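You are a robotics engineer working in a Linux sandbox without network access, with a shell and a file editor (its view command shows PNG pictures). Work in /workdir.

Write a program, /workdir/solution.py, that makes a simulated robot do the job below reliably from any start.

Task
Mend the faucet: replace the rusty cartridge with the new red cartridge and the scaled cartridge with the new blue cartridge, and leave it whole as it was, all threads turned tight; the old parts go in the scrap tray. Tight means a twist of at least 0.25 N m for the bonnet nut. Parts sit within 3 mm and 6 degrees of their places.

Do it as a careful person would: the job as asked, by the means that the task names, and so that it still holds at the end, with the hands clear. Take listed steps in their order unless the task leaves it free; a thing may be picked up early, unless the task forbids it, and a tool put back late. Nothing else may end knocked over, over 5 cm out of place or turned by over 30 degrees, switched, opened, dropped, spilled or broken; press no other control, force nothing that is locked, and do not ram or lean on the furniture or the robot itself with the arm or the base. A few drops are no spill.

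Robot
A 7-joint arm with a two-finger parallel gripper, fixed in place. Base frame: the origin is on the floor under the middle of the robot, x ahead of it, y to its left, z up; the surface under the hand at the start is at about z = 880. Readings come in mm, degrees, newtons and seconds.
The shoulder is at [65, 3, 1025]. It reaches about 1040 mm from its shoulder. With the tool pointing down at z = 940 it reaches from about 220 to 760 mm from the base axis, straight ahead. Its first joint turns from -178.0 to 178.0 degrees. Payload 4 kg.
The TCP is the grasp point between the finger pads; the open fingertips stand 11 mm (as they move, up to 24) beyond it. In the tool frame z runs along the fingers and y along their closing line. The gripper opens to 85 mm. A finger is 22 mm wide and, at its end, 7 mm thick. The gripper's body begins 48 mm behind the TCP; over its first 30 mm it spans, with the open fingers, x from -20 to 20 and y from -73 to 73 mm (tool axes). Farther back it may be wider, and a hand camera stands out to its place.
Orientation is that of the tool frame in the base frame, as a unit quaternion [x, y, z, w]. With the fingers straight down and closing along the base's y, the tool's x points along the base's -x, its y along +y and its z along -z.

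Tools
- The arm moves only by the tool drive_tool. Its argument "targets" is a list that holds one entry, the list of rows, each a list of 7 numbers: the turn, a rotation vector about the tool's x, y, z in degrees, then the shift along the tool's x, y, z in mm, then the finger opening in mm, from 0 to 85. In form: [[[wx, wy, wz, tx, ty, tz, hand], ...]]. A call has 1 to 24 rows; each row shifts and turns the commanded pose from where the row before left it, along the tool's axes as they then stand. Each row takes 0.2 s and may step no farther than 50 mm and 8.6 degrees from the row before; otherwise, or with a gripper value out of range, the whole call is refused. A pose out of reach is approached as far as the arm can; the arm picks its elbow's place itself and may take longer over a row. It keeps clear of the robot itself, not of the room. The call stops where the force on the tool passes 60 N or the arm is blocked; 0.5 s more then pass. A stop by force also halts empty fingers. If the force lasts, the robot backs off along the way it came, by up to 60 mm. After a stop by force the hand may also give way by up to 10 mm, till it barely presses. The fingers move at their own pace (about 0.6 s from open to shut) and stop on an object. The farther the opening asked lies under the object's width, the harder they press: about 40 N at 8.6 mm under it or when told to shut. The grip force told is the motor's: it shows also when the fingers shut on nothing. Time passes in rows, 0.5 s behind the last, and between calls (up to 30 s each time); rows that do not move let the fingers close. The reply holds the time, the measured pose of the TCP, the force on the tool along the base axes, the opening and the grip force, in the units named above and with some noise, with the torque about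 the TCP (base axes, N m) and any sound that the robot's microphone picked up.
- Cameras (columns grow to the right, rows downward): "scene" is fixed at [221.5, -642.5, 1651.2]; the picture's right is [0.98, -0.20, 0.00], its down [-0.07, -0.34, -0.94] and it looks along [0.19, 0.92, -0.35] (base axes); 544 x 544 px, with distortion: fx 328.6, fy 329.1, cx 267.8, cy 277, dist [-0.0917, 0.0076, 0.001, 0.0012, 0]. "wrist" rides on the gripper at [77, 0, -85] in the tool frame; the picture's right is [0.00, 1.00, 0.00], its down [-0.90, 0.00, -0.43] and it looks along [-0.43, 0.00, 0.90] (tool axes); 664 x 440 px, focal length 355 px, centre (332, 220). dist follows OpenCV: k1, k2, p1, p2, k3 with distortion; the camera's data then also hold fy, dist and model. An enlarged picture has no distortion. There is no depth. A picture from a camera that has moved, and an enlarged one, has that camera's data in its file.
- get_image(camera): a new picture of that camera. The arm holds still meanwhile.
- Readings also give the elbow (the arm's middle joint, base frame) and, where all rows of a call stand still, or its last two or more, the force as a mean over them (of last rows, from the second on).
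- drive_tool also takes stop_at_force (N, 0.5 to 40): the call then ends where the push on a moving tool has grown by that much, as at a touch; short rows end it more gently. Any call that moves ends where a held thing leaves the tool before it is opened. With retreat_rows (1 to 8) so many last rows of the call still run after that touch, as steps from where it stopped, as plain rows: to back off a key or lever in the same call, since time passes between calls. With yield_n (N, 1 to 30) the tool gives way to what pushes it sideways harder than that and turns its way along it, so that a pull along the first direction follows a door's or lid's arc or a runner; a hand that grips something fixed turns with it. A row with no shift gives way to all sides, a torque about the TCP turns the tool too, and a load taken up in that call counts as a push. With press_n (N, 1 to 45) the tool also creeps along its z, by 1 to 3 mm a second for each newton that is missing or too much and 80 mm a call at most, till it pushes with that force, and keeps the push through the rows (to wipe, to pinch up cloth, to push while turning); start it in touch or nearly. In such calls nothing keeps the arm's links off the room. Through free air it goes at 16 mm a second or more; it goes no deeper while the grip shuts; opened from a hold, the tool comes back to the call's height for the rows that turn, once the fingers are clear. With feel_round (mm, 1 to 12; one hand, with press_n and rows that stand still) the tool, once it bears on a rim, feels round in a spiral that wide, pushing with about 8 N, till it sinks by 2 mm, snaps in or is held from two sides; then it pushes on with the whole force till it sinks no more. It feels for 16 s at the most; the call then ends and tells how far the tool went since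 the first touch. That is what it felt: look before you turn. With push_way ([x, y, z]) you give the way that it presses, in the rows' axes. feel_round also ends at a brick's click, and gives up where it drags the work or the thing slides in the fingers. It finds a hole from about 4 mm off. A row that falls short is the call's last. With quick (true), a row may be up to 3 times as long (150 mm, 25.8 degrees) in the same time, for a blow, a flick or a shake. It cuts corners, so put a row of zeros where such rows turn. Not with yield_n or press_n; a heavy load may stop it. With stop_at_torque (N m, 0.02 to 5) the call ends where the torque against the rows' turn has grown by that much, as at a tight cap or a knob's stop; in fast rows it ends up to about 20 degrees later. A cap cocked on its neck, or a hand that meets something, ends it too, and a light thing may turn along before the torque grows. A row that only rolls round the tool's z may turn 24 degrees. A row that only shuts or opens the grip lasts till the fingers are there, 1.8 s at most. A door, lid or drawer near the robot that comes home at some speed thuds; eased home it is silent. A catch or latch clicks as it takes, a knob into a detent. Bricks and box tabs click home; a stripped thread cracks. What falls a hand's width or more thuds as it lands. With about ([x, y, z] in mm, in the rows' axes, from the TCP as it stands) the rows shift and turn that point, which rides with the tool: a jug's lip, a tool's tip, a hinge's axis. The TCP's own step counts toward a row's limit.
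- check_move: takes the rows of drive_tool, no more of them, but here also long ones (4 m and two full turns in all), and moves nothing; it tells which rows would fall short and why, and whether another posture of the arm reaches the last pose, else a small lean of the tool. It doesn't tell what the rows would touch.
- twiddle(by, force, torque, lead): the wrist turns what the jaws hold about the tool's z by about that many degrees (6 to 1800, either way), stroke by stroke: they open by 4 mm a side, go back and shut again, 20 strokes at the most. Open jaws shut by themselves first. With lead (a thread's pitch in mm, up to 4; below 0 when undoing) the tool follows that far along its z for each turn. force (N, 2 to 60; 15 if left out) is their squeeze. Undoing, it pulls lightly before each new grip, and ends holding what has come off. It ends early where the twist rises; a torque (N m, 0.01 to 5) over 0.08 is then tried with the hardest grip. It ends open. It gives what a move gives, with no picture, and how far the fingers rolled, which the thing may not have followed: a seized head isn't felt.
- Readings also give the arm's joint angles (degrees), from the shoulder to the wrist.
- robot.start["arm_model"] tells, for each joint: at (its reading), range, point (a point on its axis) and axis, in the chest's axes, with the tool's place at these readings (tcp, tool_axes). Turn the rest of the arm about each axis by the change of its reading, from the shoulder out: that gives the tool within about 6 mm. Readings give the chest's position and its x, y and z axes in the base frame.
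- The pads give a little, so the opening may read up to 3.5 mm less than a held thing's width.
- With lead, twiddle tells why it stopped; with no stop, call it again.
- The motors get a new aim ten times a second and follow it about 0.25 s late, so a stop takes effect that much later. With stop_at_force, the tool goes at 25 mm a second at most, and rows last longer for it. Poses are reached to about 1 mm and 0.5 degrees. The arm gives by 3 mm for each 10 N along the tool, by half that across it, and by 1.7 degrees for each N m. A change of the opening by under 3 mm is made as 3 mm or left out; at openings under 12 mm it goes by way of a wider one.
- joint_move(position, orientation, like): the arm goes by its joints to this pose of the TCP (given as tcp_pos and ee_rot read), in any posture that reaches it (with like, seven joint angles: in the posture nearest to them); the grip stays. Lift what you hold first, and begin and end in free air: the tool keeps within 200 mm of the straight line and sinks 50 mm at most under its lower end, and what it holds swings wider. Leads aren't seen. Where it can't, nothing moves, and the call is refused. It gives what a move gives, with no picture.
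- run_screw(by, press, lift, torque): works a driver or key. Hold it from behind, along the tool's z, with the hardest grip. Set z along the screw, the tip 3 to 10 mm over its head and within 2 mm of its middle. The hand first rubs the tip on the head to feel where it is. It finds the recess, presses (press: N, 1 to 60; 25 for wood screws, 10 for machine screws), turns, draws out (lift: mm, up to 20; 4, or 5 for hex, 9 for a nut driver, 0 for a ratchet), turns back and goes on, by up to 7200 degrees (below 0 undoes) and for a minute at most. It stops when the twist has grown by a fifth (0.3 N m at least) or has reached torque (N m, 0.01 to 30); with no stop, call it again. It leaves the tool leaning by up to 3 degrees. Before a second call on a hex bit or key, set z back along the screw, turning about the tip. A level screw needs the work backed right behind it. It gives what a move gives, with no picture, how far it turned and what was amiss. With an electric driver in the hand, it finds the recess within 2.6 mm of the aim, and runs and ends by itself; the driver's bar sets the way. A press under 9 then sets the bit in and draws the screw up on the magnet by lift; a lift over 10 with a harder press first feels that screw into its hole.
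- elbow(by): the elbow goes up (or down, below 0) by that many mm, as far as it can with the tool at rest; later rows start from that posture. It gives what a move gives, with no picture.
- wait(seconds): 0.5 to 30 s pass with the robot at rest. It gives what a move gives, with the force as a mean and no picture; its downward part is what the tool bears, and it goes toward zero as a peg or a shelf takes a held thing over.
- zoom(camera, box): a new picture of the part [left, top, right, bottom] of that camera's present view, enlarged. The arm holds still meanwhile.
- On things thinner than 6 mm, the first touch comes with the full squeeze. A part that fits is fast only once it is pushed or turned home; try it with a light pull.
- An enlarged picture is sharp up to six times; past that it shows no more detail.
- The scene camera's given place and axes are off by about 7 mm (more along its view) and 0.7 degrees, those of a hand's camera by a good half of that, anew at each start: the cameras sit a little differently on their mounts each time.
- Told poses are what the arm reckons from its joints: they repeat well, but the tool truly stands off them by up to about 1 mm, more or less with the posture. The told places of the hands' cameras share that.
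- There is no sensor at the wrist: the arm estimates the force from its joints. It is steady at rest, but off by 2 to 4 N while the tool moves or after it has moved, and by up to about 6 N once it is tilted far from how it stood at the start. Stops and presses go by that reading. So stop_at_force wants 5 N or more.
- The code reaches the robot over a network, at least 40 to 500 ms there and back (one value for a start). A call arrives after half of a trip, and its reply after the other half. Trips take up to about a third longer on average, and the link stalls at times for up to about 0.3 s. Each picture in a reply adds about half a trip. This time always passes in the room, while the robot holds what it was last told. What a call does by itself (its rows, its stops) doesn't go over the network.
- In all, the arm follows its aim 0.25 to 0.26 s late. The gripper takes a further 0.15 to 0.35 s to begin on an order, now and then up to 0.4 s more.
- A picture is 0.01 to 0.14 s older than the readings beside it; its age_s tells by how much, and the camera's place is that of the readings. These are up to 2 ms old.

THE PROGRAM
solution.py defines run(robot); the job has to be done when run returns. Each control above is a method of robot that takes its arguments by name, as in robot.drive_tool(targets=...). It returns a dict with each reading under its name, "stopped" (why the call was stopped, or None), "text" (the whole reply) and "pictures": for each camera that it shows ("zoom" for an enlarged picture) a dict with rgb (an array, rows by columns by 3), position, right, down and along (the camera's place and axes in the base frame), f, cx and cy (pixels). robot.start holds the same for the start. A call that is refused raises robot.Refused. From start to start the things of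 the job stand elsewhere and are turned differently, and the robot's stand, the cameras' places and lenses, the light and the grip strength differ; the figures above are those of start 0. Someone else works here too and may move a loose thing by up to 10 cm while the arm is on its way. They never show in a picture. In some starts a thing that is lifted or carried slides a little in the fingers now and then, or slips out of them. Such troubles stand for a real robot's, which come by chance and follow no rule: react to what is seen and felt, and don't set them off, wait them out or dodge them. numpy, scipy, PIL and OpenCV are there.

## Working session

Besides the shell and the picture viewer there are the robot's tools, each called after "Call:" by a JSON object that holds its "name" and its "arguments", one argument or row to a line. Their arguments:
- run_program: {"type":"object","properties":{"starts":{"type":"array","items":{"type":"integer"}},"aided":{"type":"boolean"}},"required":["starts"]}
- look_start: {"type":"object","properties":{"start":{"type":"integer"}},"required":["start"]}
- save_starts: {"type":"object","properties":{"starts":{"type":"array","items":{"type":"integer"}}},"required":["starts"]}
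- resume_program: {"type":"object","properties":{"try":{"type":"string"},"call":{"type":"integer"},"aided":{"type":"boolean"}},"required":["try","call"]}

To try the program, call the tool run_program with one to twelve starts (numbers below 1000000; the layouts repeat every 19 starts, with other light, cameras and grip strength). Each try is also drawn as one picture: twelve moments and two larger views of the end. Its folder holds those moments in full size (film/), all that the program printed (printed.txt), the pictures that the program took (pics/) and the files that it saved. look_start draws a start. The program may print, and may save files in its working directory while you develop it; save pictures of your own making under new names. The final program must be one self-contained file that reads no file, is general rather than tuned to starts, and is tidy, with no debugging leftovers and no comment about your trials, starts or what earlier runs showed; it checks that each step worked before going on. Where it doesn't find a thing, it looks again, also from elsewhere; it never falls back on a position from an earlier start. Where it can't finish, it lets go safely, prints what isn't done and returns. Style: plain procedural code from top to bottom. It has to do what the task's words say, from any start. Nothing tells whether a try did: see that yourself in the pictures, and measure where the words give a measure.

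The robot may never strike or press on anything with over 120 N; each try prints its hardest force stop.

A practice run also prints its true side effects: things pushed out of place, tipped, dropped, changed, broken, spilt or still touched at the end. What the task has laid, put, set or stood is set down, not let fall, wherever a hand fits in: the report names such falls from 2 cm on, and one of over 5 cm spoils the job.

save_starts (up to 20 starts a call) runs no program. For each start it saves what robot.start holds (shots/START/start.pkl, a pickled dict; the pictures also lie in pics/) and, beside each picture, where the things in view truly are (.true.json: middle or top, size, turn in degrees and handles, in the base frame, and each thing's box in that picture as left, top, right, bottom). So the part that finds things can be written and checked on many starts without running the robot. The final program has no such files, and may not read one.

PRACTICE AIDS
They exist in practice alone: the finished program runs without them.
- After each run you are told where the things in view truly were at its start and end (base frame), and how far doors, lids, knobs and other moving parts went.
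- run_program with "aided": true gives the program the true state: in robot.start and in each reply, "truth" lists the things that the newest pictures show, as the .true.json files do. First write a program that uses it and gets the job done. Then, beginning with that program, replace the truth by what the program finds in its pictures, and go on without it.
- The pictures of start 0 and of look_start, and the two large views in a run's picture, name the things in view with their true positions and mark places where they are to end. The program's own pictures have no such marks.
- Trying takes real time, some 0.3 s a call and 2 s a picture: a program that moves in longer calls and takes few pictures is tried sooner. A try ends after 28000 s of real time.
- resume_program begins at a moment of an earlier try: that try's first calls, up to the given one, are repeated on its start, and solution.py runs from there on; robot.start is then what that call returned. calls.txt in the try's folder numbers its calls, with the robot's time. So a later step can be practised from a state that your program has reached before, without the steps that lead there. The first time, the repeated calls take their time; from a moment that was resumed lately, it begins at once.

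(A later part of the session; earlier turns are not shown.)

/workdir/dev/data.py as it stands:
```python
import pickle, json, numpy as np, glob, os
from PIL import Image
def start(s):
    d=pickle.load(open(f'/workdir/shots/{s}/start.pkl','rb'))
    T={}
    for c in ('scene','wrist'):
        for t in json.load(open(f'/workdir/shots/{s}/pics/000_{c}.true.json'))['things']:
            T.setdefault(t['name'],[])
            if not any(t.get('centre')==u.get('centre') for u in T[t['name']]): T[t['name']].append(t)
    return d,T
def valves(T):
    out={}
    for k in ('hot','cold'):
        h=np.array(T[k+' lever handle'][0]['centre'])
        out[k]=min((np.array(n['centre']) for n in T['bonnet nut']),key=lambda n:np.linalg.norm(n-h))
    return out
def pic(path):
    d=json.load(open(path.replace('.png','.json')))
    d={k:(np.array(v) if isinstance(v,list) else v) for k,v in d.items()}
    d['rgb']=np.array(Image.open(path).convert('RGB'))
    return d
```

View /workdir/v/z.png

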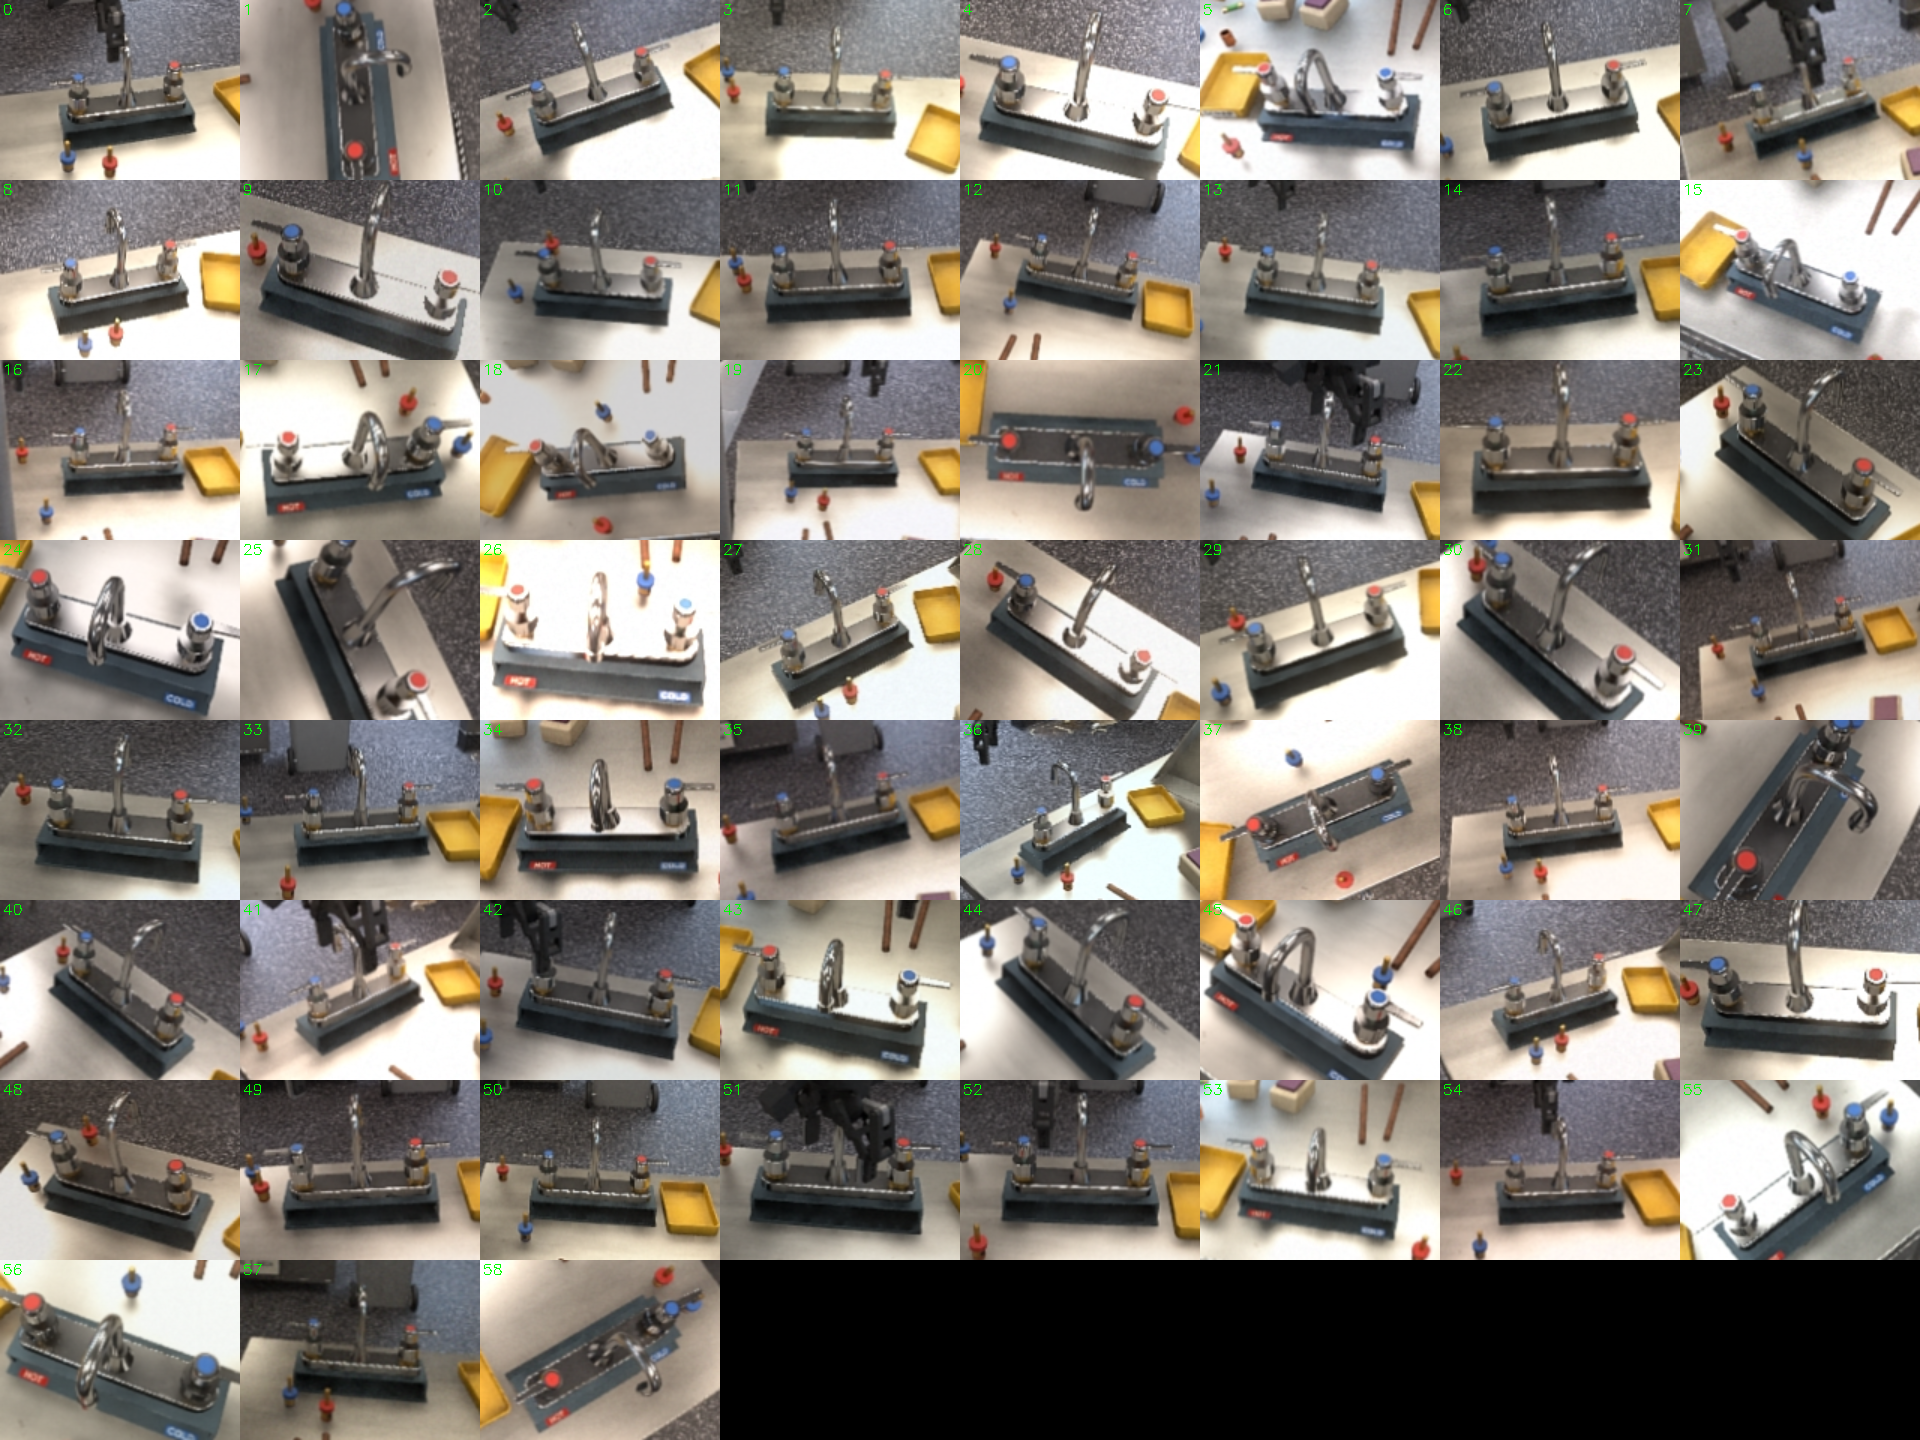

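```bash
cd /workdir; cat > dev/v0.py <<'E'
import numpy as np, cv2
from scipy.spatial.transform import Rotation as Rot
def make_view(p):
    R=np.column_stack([p['right'],p['down'],p['along']])
    return dict(rgb=p['rgb'],R=R,p=np.array(p['position'],float),f=p['f'],fy=p.get('fy',p['f']),c=np.array([p['cx'],p['cy']]),dist=p.get('dist'))
def project(v,P):
    q=(np.asarray(P,float)-v['p'])@v['R']
    xy=q[...,:2]/np.maximum(q[...,2:],1.0)
    if v['dist'] is not None:
        k1,k2,p1,p2,k3=v['dist']; xy=np.clip(xy,-1.5,1.5); x,y=xy[...,0],xy[...,1]; r=x*x+y*y; s=1+r*(k1+r*(k2+r*k3))
        xy=np.stack([x*s+2*p1*x*y+p2*(r+2*x*x),y*s+p1*(r+2*y*y)+2*p2*x*y],-1)
    return xy*[v['f'],v['fy']]+v['c']
def on_plane(v,uv,z):
    xy=(np.asarray(uv,float).reshape(-1,2)-v['c'])/[v['f'],v['fy']]
    if v['dist'] is not None:
        xy=cv2.undistortPoints(xy[:,None],np.eye(3),np.asarray(v['dist'],float))[:,0]
    d=np.column_stack([xy,np.ones(len(xy))])@v['R'].T
    return (v['p']+d*((z-v['p'][2])/np.minimum(d[:,2],-1e-3))[:,None]).reshape(np.shape(uv)[:-1]+(3,))
def sample(im,uv):
    uv=np.asarray(uv,np.float32); sh=uv.shape[:-1]
    m=uv.reshape(-1,sh[-1],2)
    return cv2.remap(im,m,None,cv2.INTER_LINEAR,borderValue=0).reshape(sh+im.shape[2:])
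def tint(rgb,name):
    r,g,b=np.moveaxis(rgb.astype(np.float32),-1,0)
    s=r+g+b+60
    if name=='red': return 3*(r-g-1.5*np.maximum(g-b,0)-np.maximum(b-g,0))/s
    if name=='blue': return 3*np.minimum(b-r,2*(b-g))/s
def peaks(m,n,floor):
    top=(m>=cv2.dilate(m,np.ones((5,5))))&(m>floor)
    y,x=np.nonzero(top); o=np.argsort(-m[y,x])[:n]
    return np.column_stack([x[o],y[o]]).astype(float),m[y[o],x[o]]
def faucet_guesses(v):
    spots={}
    for name in ('red','blue'):
        t=tint(v['rgb'],name)
        m=cv2.GaussianBlur(t,(0,0),1.2)-cv2.medianBlur(np.clip(t*100+100,0,255).astype(np.uint8),21)/np.float32(100)+1
        uv,s=peaks(m,400,0.1); P=on_plane(v,uv,1023.5)
        ok=np.hypot(P[:,0],P[:,1])<800
        spots[name]=list(zip(P[ok],s[ok]))[:40]
    grey=cv2.GaussianBlur(v['rgb'].astype(np.float32),(0,0),0.7)
    out=[]
    for h,sh in spots['red']:
        for c,sc in spots['blue']:
            d=np.linalg.norm(h-c)
            if abs(d-204)>25: continue
            u=(h-c)/d; w=np.array([-u[1],u[0],0]); m=(h+c)/2
            side=np.sign((v['p']-m)@w)
            t=np.linspace(-120,120,25)[:,None]
            wall=sample(grey,project(v,np.stack([m+t*u+side*w*38+[0,0,z-1023.5] for z in (895,905,915)])))
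            bench=sample(grey,project(v,np.stack([m+t*u+side*w*k+[0,0,880-1023.5] for k in (70,85)])))
            dark=1-np.median(wall[...,0])/max(np.median(bench[...,0]),1)
            teal=np.median((wall[...,1]-wall[...,0])/(wall.sum(-1)+30))-np.median((bench[...,1]-bench[...,0])/(bench.sum(-1)+30))
            out.append((min(sh,.6)**.5*min(sc,.6)**.5*np.exp(-((d-204)/16)**2/2)*max(dark,0)**2,h,c,sh,sc,d,dark,teal))
    return sorted(out,key=lambda o:-o[0])
E
cat > /tmp/a.py <<'E'
import sys; sys.path.insert(0,'dev')
from data import *
from v0 import *
for s in range(59):
    d,T=start(s); v=make_view(d['pictures']['scene']); V=valves(T)
    g=faucet_guesses(v)
    print(s,' | '.join('%.2f e%3.0f %3.0f (%.2f %.2f %.0f %.2f %.3f)'%(o[0],np.linalg.norm(o[1][:2]-V['hot'][:2]),np.linalg.norm(o[2][:2]-V['cold'][:2]),*o[3:]) for o in g[:3]))
E
python3 /tmp/a.py
```

```text
0 0.38 e 19  19 (0.58 0.46 202 0.87 0.039) | 0.04 e463 517 (0.19 0.65 203 0.35 -0.034) | 0.03 e462 517 (0.20 0.65 192 0.33 -0.040)
1 0.16 e 10  13 (0.95 0.83 202 0.51 0.056) | 0.05 e 39  38 (0.80 0.16 203 0.42 0.005) | 0.05 e 49  38 (0.70 0.10 202 0.44 0.003)
2 0.39 e 16  19 (0.60 0.63 205 0.81 0.006) | 0.00 e442 196 (0.12 0.79 210 0.13 -0.014) | 0.00 e455 196 (0.14 0.79 223 0.15 -0.012)
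3 0.27 e 16  17 (0.40 0.55 205 0.75 0.002) | 0.09 e321  71 (0.75 0.12 193 0.64 -0.008) | 0.00 e 16 360 (0.40 0.22 185 0.12 -0.019)
4 0.25 e 21  20 (0.43 0.76 198 0.73 0.003) | 0.05 e 85  93 (0.15 0.11 195 0.67 -0.004) | 0.05 e 85  92 (0.15 0.11 195 0.68 -0.002)
5 0.32 e 23  14 (0.61 0.65 195 0.78 0.043) | 0.16 e 12  14 (0.46 0.65 223 0.78 0.039) | 0.05 e222 173 (0.10 0.20 209 0.60 0.009)
6 0.40 e 11  13 (0.62 0.69 202 0.82 0.010) | 0.06 e 11  68 (0.62 0.15 227 0.71 -0.004) | 0.04 e345  13 (0.91 0.69 197 0.26 -0.009)
7 0.32 e 26  22 (0.48 0.47 201 0.82 0.050) | 0.04 e583 544 (0.13 0.83 209 0.37 -0.033) | 0.03 e691 573 (0.18 0.15 198 0.42 -0.039)
8 0.24 e 12  11 (0.42 0.48 198 0.76 -0.018) | 0.01 e296 387 (0.54 0.11 203 0.20 -0.003) | 0.01 e324 499 (0.20 0.68 200 0.17 -0.014)
9 0.34 e  7  14 (0.54 0.79 198 0.81 0.020) | 0.23 e285 485 (0.15 0.48 195 1.00 0.000) | 0.19 e285 494 (0.15 0.28 211 1.00 0.000)
10 0.41 e 10   9 (0.61 0.71 203 0.83 0.045) | 0.06 e 10  97 (0.61 0.19 205 0.42 -0.007) | 0.01 e 10 145 (0.61 0.19 218 0.25 -0.005)
11 0.43 e  5  10 (0.68 0.58 207 0.86 0.033) | 0.13 e516 507 (0.18 0.11 197 1.00 0.000) | 0.13 e516 535 (0.18 0.10 197 1.00 0.000)
12 0.34 e 24  26 (0.58 0.48 206 0.80 0.046) | 0.03 e460 714 (0.19 0.12 193 0.47 -0.042) | 0.02 e460 711 (0.19 0.12 192 0.39 -0.043)
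13 0.38 e 19  21 (0.57 0.57 201 0.82 0.005) | 0.06 e777 618 (0.11 0.16 212 0.69 -0.003) | 0.01 e448 238 (0.11 0.79 195 0.24 -0.004)
14 0.45 e 11   9 (0.71 0.62 204 0.87 0.040) | 0.03 e377 114 (0.13 0.14 208 0.44 -0.018) | 0.02 e440 503 (0.17 0.56 187 0.35 -0.020)
15 0.20 e  1   4 (0.60 0.57 201 0.59 0.046) | 0.03 e 56   4 (0.11 0.57 194 0.39 0.011) | 0.01 e 85   4 (0.14 0.57 203 0.17 0.002)
16 0.32 e  9  11 (0.48 0.44 204 0.83 0.034) | 0.04 e213 181 (0.18 0.14 186 0.72 0.016) | 0.03 e555 521 (0.22 0.69 220 0.34 -0.031)
17 0.24 e  2   6 (0.67 0.83 199 0.65 0.050) | 0.07 e  2  42 (0.67 0.64 223 0.50 0.018) | 0.03 e195 118 (0.12 0.31 212 0.39 -0.006)
18 0.16 e  6   4 (0.54 0.37 203 0.61 0.045) | 0.01 e383 640 (0.29 0.14 199 0.25 0.002) | 0.01 e394 640 (0.31 0.14 199 0.23 -0.007)
19 0.30 e 18  17 (0.51 0.38 204 0.83 0.036) | 0.01 e536 539 (0.14 0.66 225 0.34 -0.021) | 0.01 e542 539 (0.14 0.66 214 0.24 -0.017)
20 0.19 e  1   5 (0.93 0.78 202 0.57 0.054) | 0.07 e  1  36 (0.93 0.16 197 0.48 0.014) | 0.06 e 45  39 (0.58 0.15 203 0.43 0.003)
21 0.39 e 11   9 (0.65 0.49 204 0.85 0.045) | 0.01 e394 142 (0.10 0.20 213 0.29 -0.025) | 0.01 e 11 297 (0.65 0.14 192 0.18 0.000)
22 0.43 e  8   5 (0.68 0.65 204 0.84 -0.001) | 0.14 e306 282 (0.26 0.11 193 1.00 0.000) | 0.11 e302  89 (0.86 0.13 193 0.72 -0.017)
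23 0.36 e  1   7 (0.93 0.78 197 0.82 0.046) | 0.08 e547 542 (1.01 0.12 203 0.54 -0.021) | 0.04 e210 211 (0.79 0.14 215 0.40 0.004)
24 0.25 e 11  14 (0.91 0.78 202 0.65 0.052) | 0.05 e226  92 (0.11 0.29 197 0.54 0.006) | 0.04 e232  92 (0.11 0.29 206 0.50 0.006)
25 0.41 e 13  14 (0.84 0.78 203 0.83 0.046) | 0.02 e615 561 (0.27 0.13 185 0.44 0.013) | 0.01 e306 589 (0.23 0.19 212 0.27 -0.004)
26 0.15 e  7   7 (0.38 0.32 206 0.65 -0.001) | 0.15 e 47  61 (0.78 0.54 203 0.51 0.005) | 0.06 e 72  61 (0.15 0.54 215 0.52 -0.001)
27 0.30 e  4   7 (0.47 0.48 207 0.80 -0.014) | 0.01 e327 501 (0.25 0.72 201 0.18 -0.018) | 0.01 e327 477 (0.25 0.65 198 0.18 -0.015)
28 0.28 e  5   6 (0.38 0.83 205 0.77 0.021) | 0.05 e  5  61 (0.38 0.17 215 0.51 -0.020) | 0.02 e  5 100 (0.38 0.18 219 0.39 -0.015)
29 0.38 e  4   2 (0.60 0.69 205 0.80 -0.010) | 0.09 e439 393 (0.12 0.12 193 1.00 0.000) | 0.05 e  4  54 (0.60 0.16 227 0.72 -0.014)
30 0.38 e  7  13 (0.84 0.78 209 0.82 0.048) | 0.03 e  7  83 (0.84 0.18 193 0.36 0.002) | 0.03 e  7 124 (0.84 0.15 197 0.34 -0.001)
31 0.31 e 11  15 (0.47 0.48 200 0.83 0.040) | 0.02 e465 708 (0.13 0.12 192 0.43 -0.055) | 0.02 e465 712 (0.13 0.12 190 0.42 -0.057)
32 0.41 e  9   8 (0.75 0.69 202 0.83 0.035) | 0.17 e373 462 (0.27 0.13 197 1.00 0.000) | 0.12 e327 435 (0.13 0.12 199 1.00 0.000)
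33 0.39 e  9   8 (0.62 0.49 198 0.88 0.046) | 0.12 e619 461 (0.16 0.10 199 1.00 0.000) | 0.12 e  9  74 (0.62 0.10 194 0.77 0.033)
34 0.43 e 10   7 (0.85 0.86 201 0.85 0.037) | 0.05 e 10  63 (0.85 0.18 228 0.72 -0.005) | 0.05 e218 200 (0.18 0.16 209 0.57 -0.010)
35 0.35 e 11  17 (0.56 0.53 209 0.83 0.050) | 0.02 e226 170 (0.13 0.12 186 0.61 0.013) | 0.02 e 11 194 (0.56 0.11 185 0.38 0.004)
36 0.20 e 15  13 (0.29 0.31 202 0.81 0.009) | 0.02 e343 440 (0.18 1.03 219 0.32 -0.007) | 0.00 e676 533 (0.32 0.41 203 0.10 -0.001)
37 0.17 e  9   8 (0.85 0.76 200 0.53 0.051) | 0.06 e 41  45 (0.38 0.16 203 0.51 0.049) | 0.03 e  9  34 (0.85 0.15 227 0.49 0.029)
38 0.33 e  5   6 (0.45 0.52 203 0.83 0.026) | 0.01 e547 772 (0.26 0.13 213 0.21 -0.004) | 0.00 e544 772 (0.26 0.13 209 0.13 -0.002)
39 0.16 e 13  14 (0.99 0.87 208 0.52 0.056) | 0.10 e 13  15 (0.99 0.76 220 0.53 0.048) | 0.07 e 40  44 (1.03 0.19 201 0.47 0.006)
40 0.40 e 10  12 (0.76 0.62 207 0.82 0.044) | 0.01 e 10 404 (0.76 0.11 208 0.21 0.000) | 0.01 e 10 103 (0.76 0.17 183 0.28 0.003)
41 0.21 e 29  28 (0.32 0.34 205 0.80 0.026) | 0.03 e366  28 (0.72 0.34 196 0.26 -0.005) | 0.01 e331 464 (0.22 0.92 223 0.28 -0.011)
42 0.14 e393 514 (0.12 0.18 203 1.00 0.000) | 0.07 e420 514 (0.11 0.18 185 1.00 0.000) | 0.05 e420 487 (0.11 0.12 224 1.00 0.000)
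43 0.38 e 10   7 (0.86 0.76 207 0.81 0.030) | 0.05 e221 253 (0.31 0.77 203 0.33 -0.010) | 0.04 e210 253 (0.27 0.77 198 0.31 -0.000)
44 0.43 e 13  11 (0.85 0.65 201 0.85 0.043) | 0.01 e 13  88 (0.85 0.53 223 0.20 0.014) | 0.01 e477 417 (0.81 0.12 215 0.17 -0.001)
45 0.33 e 23  20 (0.97 0.82 208 0.75 0.047) | 0.15 e 23  42 (0.97 0.62 194 0.55 0.046) | 0.08 e199 225 (0.19 0.36 221 0.72 0.048)
46 0.25 e 12  10 (0.43 0.34 205 0.80 0.021) | 0.01 e335 492 (0.17 0.72 200 0.15 -0.008) | 0.01 e437 482 (0.10 0.84 202 0.15 -0.006)
47 0.41 e  4   3 (0.67 0.87 202 0.83 0.020) | 0.04 e  4  70 (0.67 0.18 208 0.36 -0.018) | 0.03 e236 148 (0.94 0.11 201 0.33 -0.016)
48 0.40 e  7   7 (0.85 0.72 203 0.82 0.039) | 0.11 e150 269 (0.81 0.19 221 0.74 0.038) | 0.06 e  7  92 (0.85 0.57 208 0.33 0.014)
49 0.41 e  3   1 (0.69 0.53 200 0.87 0.049) | 0.06 e  3 393 (0.69 0.15 196 0.48 -0.010) | 0.04 e447 607 (0.13 0.15 202 0.54 0.020)
50 0.40 e 30  30 (0.58 0.50 200 0.87 0.038) | 0.15 e560 634 (0.14 0.18 197 1.00 0.000) | 0.14 e567 634 (0.16 0.18 194 1.00 0.000)
51 0.49 e 12  12 (0.76 0.61 204 0.90 0.043) | 0.30 e433 506 (0.20 0.57 196 1.00 0.000) | 0.24 e378 515 (0.20 0.31 208 1.00 0.000)
52 0.45 e 10  10 (0.77 0.60 203 0.86 0.043) | 0.10 e 10  76 (0.77 0.12 200 0.64 0.005) | 0.05 e203 222 (0.16 0.20 217 0.61 0.006)
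53 0.39 e 10   7 (0.70 0.76 200 0.82 0.034) | 0.03 e209 147 (0.10 0.19 195 0.47 0.005) | 0.02 e167 217 (0.11 0.11 185 0.67 0.013)
54 0.36 e 17  20 (0.60 0.44 201 0.85 0.041) | 0.14 e334  82 (0.72 0.11 204 0.73 0.014) | 0.03 e455 504 (0.16 0.69 190 0.37 -0.037)
55 0.22 e  7   7 (0.63 0.79 201 0.62 0.047) | 0.05 e  7  46 (0.63 0.63 228 0.53 0.017) | 0.04 e175 242 (0.91 0.11 219 0.49 0.006)
56 0.16 e  3   6 (0.84 0.79 200 0.53 0.051) | 0.07 e  3  21 (0.84 0.11 203 0.53 0.047) | 0.04 e  3  27 (0.84 0.16 224 0.53 0.050)
57 0.36 e  7   8 (0.55 0.49 206 0.83 0.056) | 0.10 e506 478 (0.16 0.13 190 1.00 0.000) | 0.04 e  7 410 (0.55 0.17 209 0.35 0.003)
58 0.16 e  8   8 (0.97 0.89 206 0.52 0.058) | 0.05 e 52  21 (0.77 0.16 203 0.42 0.008) | 0.05 e 58  31 (0.65 0.14 208 0.42 0.010)
```

```bash
mkdir -p /workdir/src; cd /workdir; cat > src/a_head.py <<'E'
"""Mend the faucet: swap both cartridges, tighten the nuts, put the handles back.

Lengths are in mm and angles in degrees, in the robot's base frame. A hand's yaw is the
direction of the tool's x axis, which is the side that carries the camera.
"""
import cv2
import numpy as np
from scipy.optimize import least_squares, minimize
from scipy.spatial.transform import Rotation

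UP = np.array([0.0, 0.0, 1.0])

# The arm.
SHOULDER = np.array([60.0, 0.0, 1025.0])
ARM_REACH = 722.0           # shoulder to wrist centre, short of the stretched arm
HAND_LENGTH = 310.0         # wrist centre to TCP
ROLL_RANGE = 158.0          # of the last joint, with a reserve
TIP = 24.0                  # shut fingertips beyond the TCP

# The faucet. Heights count from the bench.
VALVE_SPACING = 204.0
CAP_HEIGHT = 143.5
CAP_RADIUS = 9.5

S = {}                      # latest readings and all that has been found so far


class Trouble(Exception):
    """A step that cannot be finished."""


E
cat > src/b_motion.py <<'E'
# ---------------------------------------------------------------- geometry

def wrap(angle):
    return (angle + 180.0) % 360.0 - 180.0


def heading(angle):
    return np.array([np.cos(np.radians(angle)), np.sin(np.radians(angle)), 0.0])


def bearing(vector):
    return np.degrees(np.arctan2(vector[1], vector[0]))


def azimuth(point):
    return bearing(point - SHOULDER)


def at_height(point, z):
    return np.array([point[0], point[1], z], float)


def apart(a, b):
    """Distance as seen from above."""
    return float(np.hypot(a[0] - b[0], a[1] - b[1]))


def unit(vector):
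    return vector / max(np.linalg.norm(vector), 1e-9)


def turn(rotvec):
    return Rotation.from_rotvec(rotvec, degrees=True).as_matrix()


def swing(a, b):
    """Rotation vector of the shortest turn from direction a to direction b."""
    axis = np.cross(a, b)
    return unit(axis) * np.degrees(np.arctan2(np.linalg.norm(axis), a @ b))


def hand_axes(yaw, lean=(0.0, 0.0, 0.0)):
    """Tool axes for fingers down at this yaw, then leant by a rotation vector."""
    return turn(lean) @ np.column_stack([heading(yaw), heading(yaw - 90), -UP])


def yaw_and_lean(axes):
    lean = swing(-UP, axes[:, 2])
    return bearing(turn(-lean) @ axes[:, 0]), lean


def ceiling(point, axes):
    """Highest TCP over this point that the arm reaches with these tool axes."""
    wrist = point - HAND_LENGTH * axes[:, 2]
    room = ARM_REACH ** 2 - apart(wrist, SHOULDER) ** 2
    return SHOULDER[2] + np.sign(room) * np.sqrt(abs(room)) + HAND_LENGTH * axes[2, 2]


# ---------------------------------------------------------------- motion

def note(reply):
    S['p'] = np.array(reply['tcp_pos'], float)
    S['R'] = Rotation.from_quat(reply['ee_rot']).as_matrix()
    S['force'] = np.array(reply['force'], float)
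    S['torque'] = np.array(reply['wrist_torque'], float)
    S['width'] = reply['grip_width']
    S['joints'] = np.array(reply['joint angles'], float)
    return reply


def drive(rows, **options):
    """Send rows of turn and shift with the present grip, until they end or are stopped."""
    rows = [[float(x) for x in row] + [float(S['grip'])] for row in rows]
    for first in range(0, len(rows), 24):
        reply = note(S['robot'].drive_tool(targets=[rows[first:first + 24]], **options))
        if reply['stopped']:
            break
    return reply


def rest(rows=2):
    return drive([[0] * 6] * rows)


def poses_between(p0, R0, p1, R1, step=40.0):
    """Poses along a straight line; the hand rolls the way that keeps the last joint in range."""
    (yaw0, lean0), (yaw1, lean1) = yaw_and_lean(R0), yaw_and_lean(R1)
    drift = wrap(S['joints'][6] - yaw_and_lean(S['R'])[0] + azimuth(S['p']))
    joint0, joint1 = wrap(yaw0 - azimuth(p0) + drift), wrap(yaw1 - azimuth(p1) + drift)
    roll = joint1 - joint0 + wrap(azimuth(p1) - azimuth(p0))
    if abs(wrap(roll)) < 10:
        roll = wrap(roll)
    count = int(max(1, np.ceil(np.linalg.norm(p1 - p0) / step),
                    np.ceil((abs(roll) + np.linalg.norm(lean1 - lean0)) / 8.2)))
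    return [(p0 + (p1 - p0) * k, hand_axes(yaw0 + roll * k, lean0 + (lean1 - lean0) * k))
            for k in np.arange(1, count + 1) / count]


def follow(poses, **options):
    rows, p, R = [], S['p'], S['R']
    for q, Q in poses:
        rows.append([*Rotation.from_matrix(R.T @ Q).as_rotvec(degrees=True), *(R.T @ (q - p))])
        p, R = q, Q
    return drive(rows, **options)


def move(p, R=None, step=40.0, **options):
    R = S['R'] if R is None else R
    return follow(poses_between(S['p'], S['R'], np.array(p, float), R, step), **options)


def settle(p, R):
    """Move, and take out what error is left."""
    for _ in range(3):
        move(p, R)
        tilt = Rotation.from_matrix(S['R'].T @ R).magnitude()
        if np.linalg.norm(S['p'] - p) < 0.35 and np.degrees(tilt) < 0.3:
            break


def set_grip(opening):
    """Open or shut, wait till the fingers stand, and tell their opening."""
    S['grip'] = opening
    rest(1)
    for _ in range(5):
        before = S['width']
        rest(2)
        if abs(S['width'] - before) < 0.6:
            break
    return S['width']


def swing_to(p, R):
    """Go there by the joints, into the plain posture with the elbow on top."""
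    like = [azimuth(p), 10, 0, 75, 0, 95, wrap(yaw_and_lean(R)[0] - azimuth(p))]
    note(S['robot'].joint_move(position=[float(x) for x in p], like=[float(x) for x in like],
                               orientation=[float(x) for x in Rotation.from_matrix(R).as_quat()]))


E
cat > src/c_camera.py <<'E'
# ---------------------------------------------------------------- cameras

def view_of(picture, on_hand):
    view = {'rgb': picture['rgb'], 'dist': picture.get('dist'),
            'f': np.array([picture['f'], picture.get('fy', picture['f'])]),
            'c': np.array([picture['cx'], picture['cy']]),
            'told_p': np.array(picture['position'], float),
            'told_R': np.column_stack([picture['right'], picture['down'], picture['along']])}
    return mounted(view, S['mount'] if on_hand else np.zeros(6))


def mounted(view, mount):
    """The view with its told pose corrected by a turn and a shift in the camera's axes."""
    return dict(view, R=view['told_R'] @ turn(mount[:3]), p=view['told_p'] + view['told_R'] @ mount[3:])


def look(camera='wrist'):
    return view_of(note(S['robot'].get_image(camera=camera))['pictures'][camera], camera == 'wrist')


def project(view, points):
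    local = (np.asarray(points, float) - view['p']) @ view['R']
    xy = local[..., :2] / np.maximum(local[..., 2:], 1.0)
    if view['dist'] is not None:
        k1, k2, p1, p2, k3 = view['dist']
        x, y = np.moveaxis(np.clip(xy, -1.5, 1.5), -1, 0)
        r = x * x + y * y
        gain = 1 + r * (k1 + r * (k2 + r * k3))
        xy = np.stack([x * gain + 2 * p1 * x * y + p2 * (r + 2 * x * x),
                       y * gain + 2 * p2 * x * y + p1 * (r + 2 * y * y)], -1)
    return xy * view['f'] + view['c']


def on_plane(view, pixels, z):
    """Where the rays through these pixels meet the level z."""
    xy = (np.reshape(pixels, (-1, 2)) - view['c']) / view['f']
    if view['dist'] is not None and len(xy):
        xy = cv2.undistortPoints(xy[:, None], np.eye(3), np.asarray(view['dist'], float))[:, 0]
    rays = np.column_stack([xy, np.ones(len(xy))]) @ view['R'].T
    points = view['p'] + rays * ((z - view['p'][2]) / np.minimum(rays[:, 2:], -1e-3))
    return points.reshape(np.shape(pixels)[:-1] + (3,))


def in_picture(view, pixels, margin=2):
    size = np.array(view['rgb'].shape[1::-1])
    return np.all((pixels >= margin) & (pixels <= size - 1 - margin), axis=-1)


def sample(image, pixels):
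    pixels = np.asarray(pixels, np.float32)
    values = cv2.remap(image, pixels.reshape(-1, pixels.shape[-2], 2), None, cv2.INTER_LINEAR)
    return values.reshape(pixels.shape[:-1] + image.shape[2:])


def level_grid(centre, half, pitch):
    """Points of a level square; rows run along y and columns along x."""
    steps = np.arange(-round(half / pitch), round(half / pitch) + 1) * pitch
    x, y = np.meshgrid(steps, steps)
    return centre + np.stack([x, y, 0 * x], -1)


def tint(rgb, colour):
    """How strongly each pixel shows the colour, whatever its brightness."""
    r, g, b = np.moveaxis(rgb.astype(np.float32), -1, 0)
    if colour == 'red':
        excess = r - g - 1.5 * np.maximum(g - b, 0) - np.maximum(b - g, 0)
    elif colour == 'blue':
        excess = np.minimum(b - r, 2 * (b - g))
    else:
        excess = np.minimum(g - b, 4 * (r - g) + 20)
    return 3 * excess / (r + g + b + 60)


def peaks(image, floor, count, spacing=5):
    """Columns, rows and heights of the highest local maxima."""
    rows, columns = np.nonzero((image >= cv2.dilate(image, np.ones((spacing, spacing)))) & (image > floor))
    order = np.argsort(-image[rows, columns])[:count]
    return np.column_stack([columns[order], rows[order]]), image[rows[order], columns[order]]


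E
cat > src/d_faucet.py <<'E'
# ---------------------------------------------------------------- finding the faucet

def guess_faucet(view):
    """Places of the red and the blue cap in a far view: a valve's spacing apart, on a dark stand."""
    z = S['bench'] + CAP_HEIGHT
    spots = {}
    for colour in ('red', 'blue'):
        shade = tint(view['rgb'], colour)
        around = cv2.medianBlur(np.clip(shade * 100 + 100, 0, 255).astype(np.uint8), 21) / np.float32(100) - 1
        pixels, heights = peaks(cv2.GaussianBlur(shade, (0, 0), 1.2) - around, 0.2, 400)
        spots[colour] = [(point, min(height, 0.6)) for point, height in zip(on_plane(view, pixels, z), heights)
                         if apart(point, SHOULDER) < 800][:40]
    light = cv2.GaussianBlur(view['rgb'][..., 0].astype(np.float32), (0, 0), 0.7)
    guesses = []
    for hot, redness in spots['red']:
        for cold, blueness in spots['blue']:
            error = apart(hot, cold) - VALVE_SPACING
            if abs(error) > 25:
                continue
            line = at_height((hot + cold) / 2, S['bench']) + np.linspace(-120, 120, 25)[:, None] * unit(hot - cold)
            near = np.cross(UP, unit(hot - cold))
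            near *= np.sign(near @ (view['p'] - hot))
            wall = project(view, np.stack([line + 38 * near + height * UP for height in (15, 25, 35)]))
            bench = project(view, np.stack([line + out * near for out in (70, 85)]))
            if in_picture(view, wall).all():
                dark = 1 - np.median(sample(light, wall)) / max(np.median(sample(light, bench)), 1)
                score = np.sqrt(redness * blueness) * np.exp(-(error / 16) ** 2 / 2) * max(dark, 0) ** 2
                guesses.append((score, hot, cold))
    return [guess[1:] for guess in sorted(guesses, key=lambda guess: -guess[0]) if guess[0] > 0.08]


def find_disc(view, near, radius, colour, reach):
    """Middle of the level coloured disc of this radius that lies within reach of a point, or None."""
    pitch = 0.25 if reach < 20 else 0.5
    grid = level_grid(near, reach + 2 * radius, pitch)
    shade = cv2.GaussianBlur(sample(tint(view['rgb'], colour), project(view, grid)), (0, 0), 0.4 / pitch)
    distance = np.linalg.norm(level_grid(np.zeros(3), radius + 4, pitch), axis=-1)
    inner, outer = distance < radius - 1, (distance > radius + 1) & (distance < radius + 4)
    kernel = (inner / inner.sum() - outer / outer.sum()).astype(np.float32)
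    pixels, _ = peaks(cv2.filter2D(shade, -1, kernel), 0.15, 5, int(radius / pitch))
    for column, row in pixels:
        distance = np.linalg.norm(grid - grid[row, column], axis=-1)
        low = np.median(shade[(distance > radius + 1.5) & (distance < radius + 4)])
        high = np.median(shade[distance < radius - 1.5])
        weight = np.clip((shade - low) / max(high - low, 1e-3) * 2.5 - 0.75, 0, 1) * (distance < radius + 2.5)
        area = weight.sum() * pitch ** 2 / (np.pi * radius ** 2)
        if 0.75 < area < 1.3:
            middle = (grid * weight[..., None]).sum((0, 1)) / weight.sum()
            rim = np.array([middle + (radius + 1) * heading(angle) for angle in range(0, 360, 45)])
            if apart(middle, near) < reach and in_picture(view, project(view, rim)).all():
                return middle
    return None


E
cat > dev/x1.py <<'E'
import pickle
def run(robot):
    S.update(robot=robot, mount=np.zeros(6), bench=880.0, grip=85)
    note(robot.start)
    g=guess_faucet(view_of(robot.start['pictures']['scene'],False))
    hot,cold=g[0]; print(hot,cold)
    move(at_height(S['p'],max(S['p'][2],min(1200,ceiling(S['p'],S['R'])))))
    u=bearing(hot-cold); mid=(hot+cold)/2
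    V={'red':hot,'blue':cold}; obs=[]
    def see(reach):
        v=look()
        for c in V:
            m=find_disc(v,V[c],CAP_RADIUS,c,reach)
            print(np.round(S['p']),round(yaw_and_lean(S['R'])[0]),c,None if m is None else np.round(m,2),S['joints'])
            if m is not None:
                obs.append((c,{k:x for k,x in v.items() if k!='rgb'},project(v,m))); 
                if reach>20: V[c]=m
    p=at_height(cold+(hot-cold)*0.3,1200); R=hand_axes(u-90)
    p[2]=min(1200,ceiling(p,R)); swing_to(p,R); see(60)
    move(p,hand_axes(u)); see(15)
    move(p,hand_axes(u+90)); see(15)
    cold=V['blue']; hot=V['red']; az=azimuth(cold)
    for z,As in ((1130,(120,0,-120)),(1052,(-120,0,120))):
        for a in As:
            move(at_height(cold,z),hand_axes(az+a)); see(15)
    move(at_height(cold,1125)); az=azimuth(hot)
    move(at_height(hot-(hot-cold)*0.25,1125),hand_axes(az+120))
    move(at_height(hot,1075),hand_axes(az+120))
    for a in (120,0,-120):
        move(at_height(hot,1052),hand_axes(az+a)); see(15)
    pickle.dump(obs,open('obs.pkl','wb'))
    print('grip',set_grip(0))
    for i in range(3):
        move(at_height(hot,1056)); rest(3); print(S['p'],S['force'])
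        r=move(at_height(hot,1035),step=2,stop_at_force=6); print('touch',S['p'],S['force'],r['stopped']); rest(3); print(S['p'],S['force'])
        look()
    move(at_height(hot,1075))
    print([ (t['name'],t['centre']) for t in robot.start.get('truth',[]) if 'nut' in t['name']])
E
cat src/[a-d]_*.py dev/x1.py > solution.py
```

```text
(no output)
```

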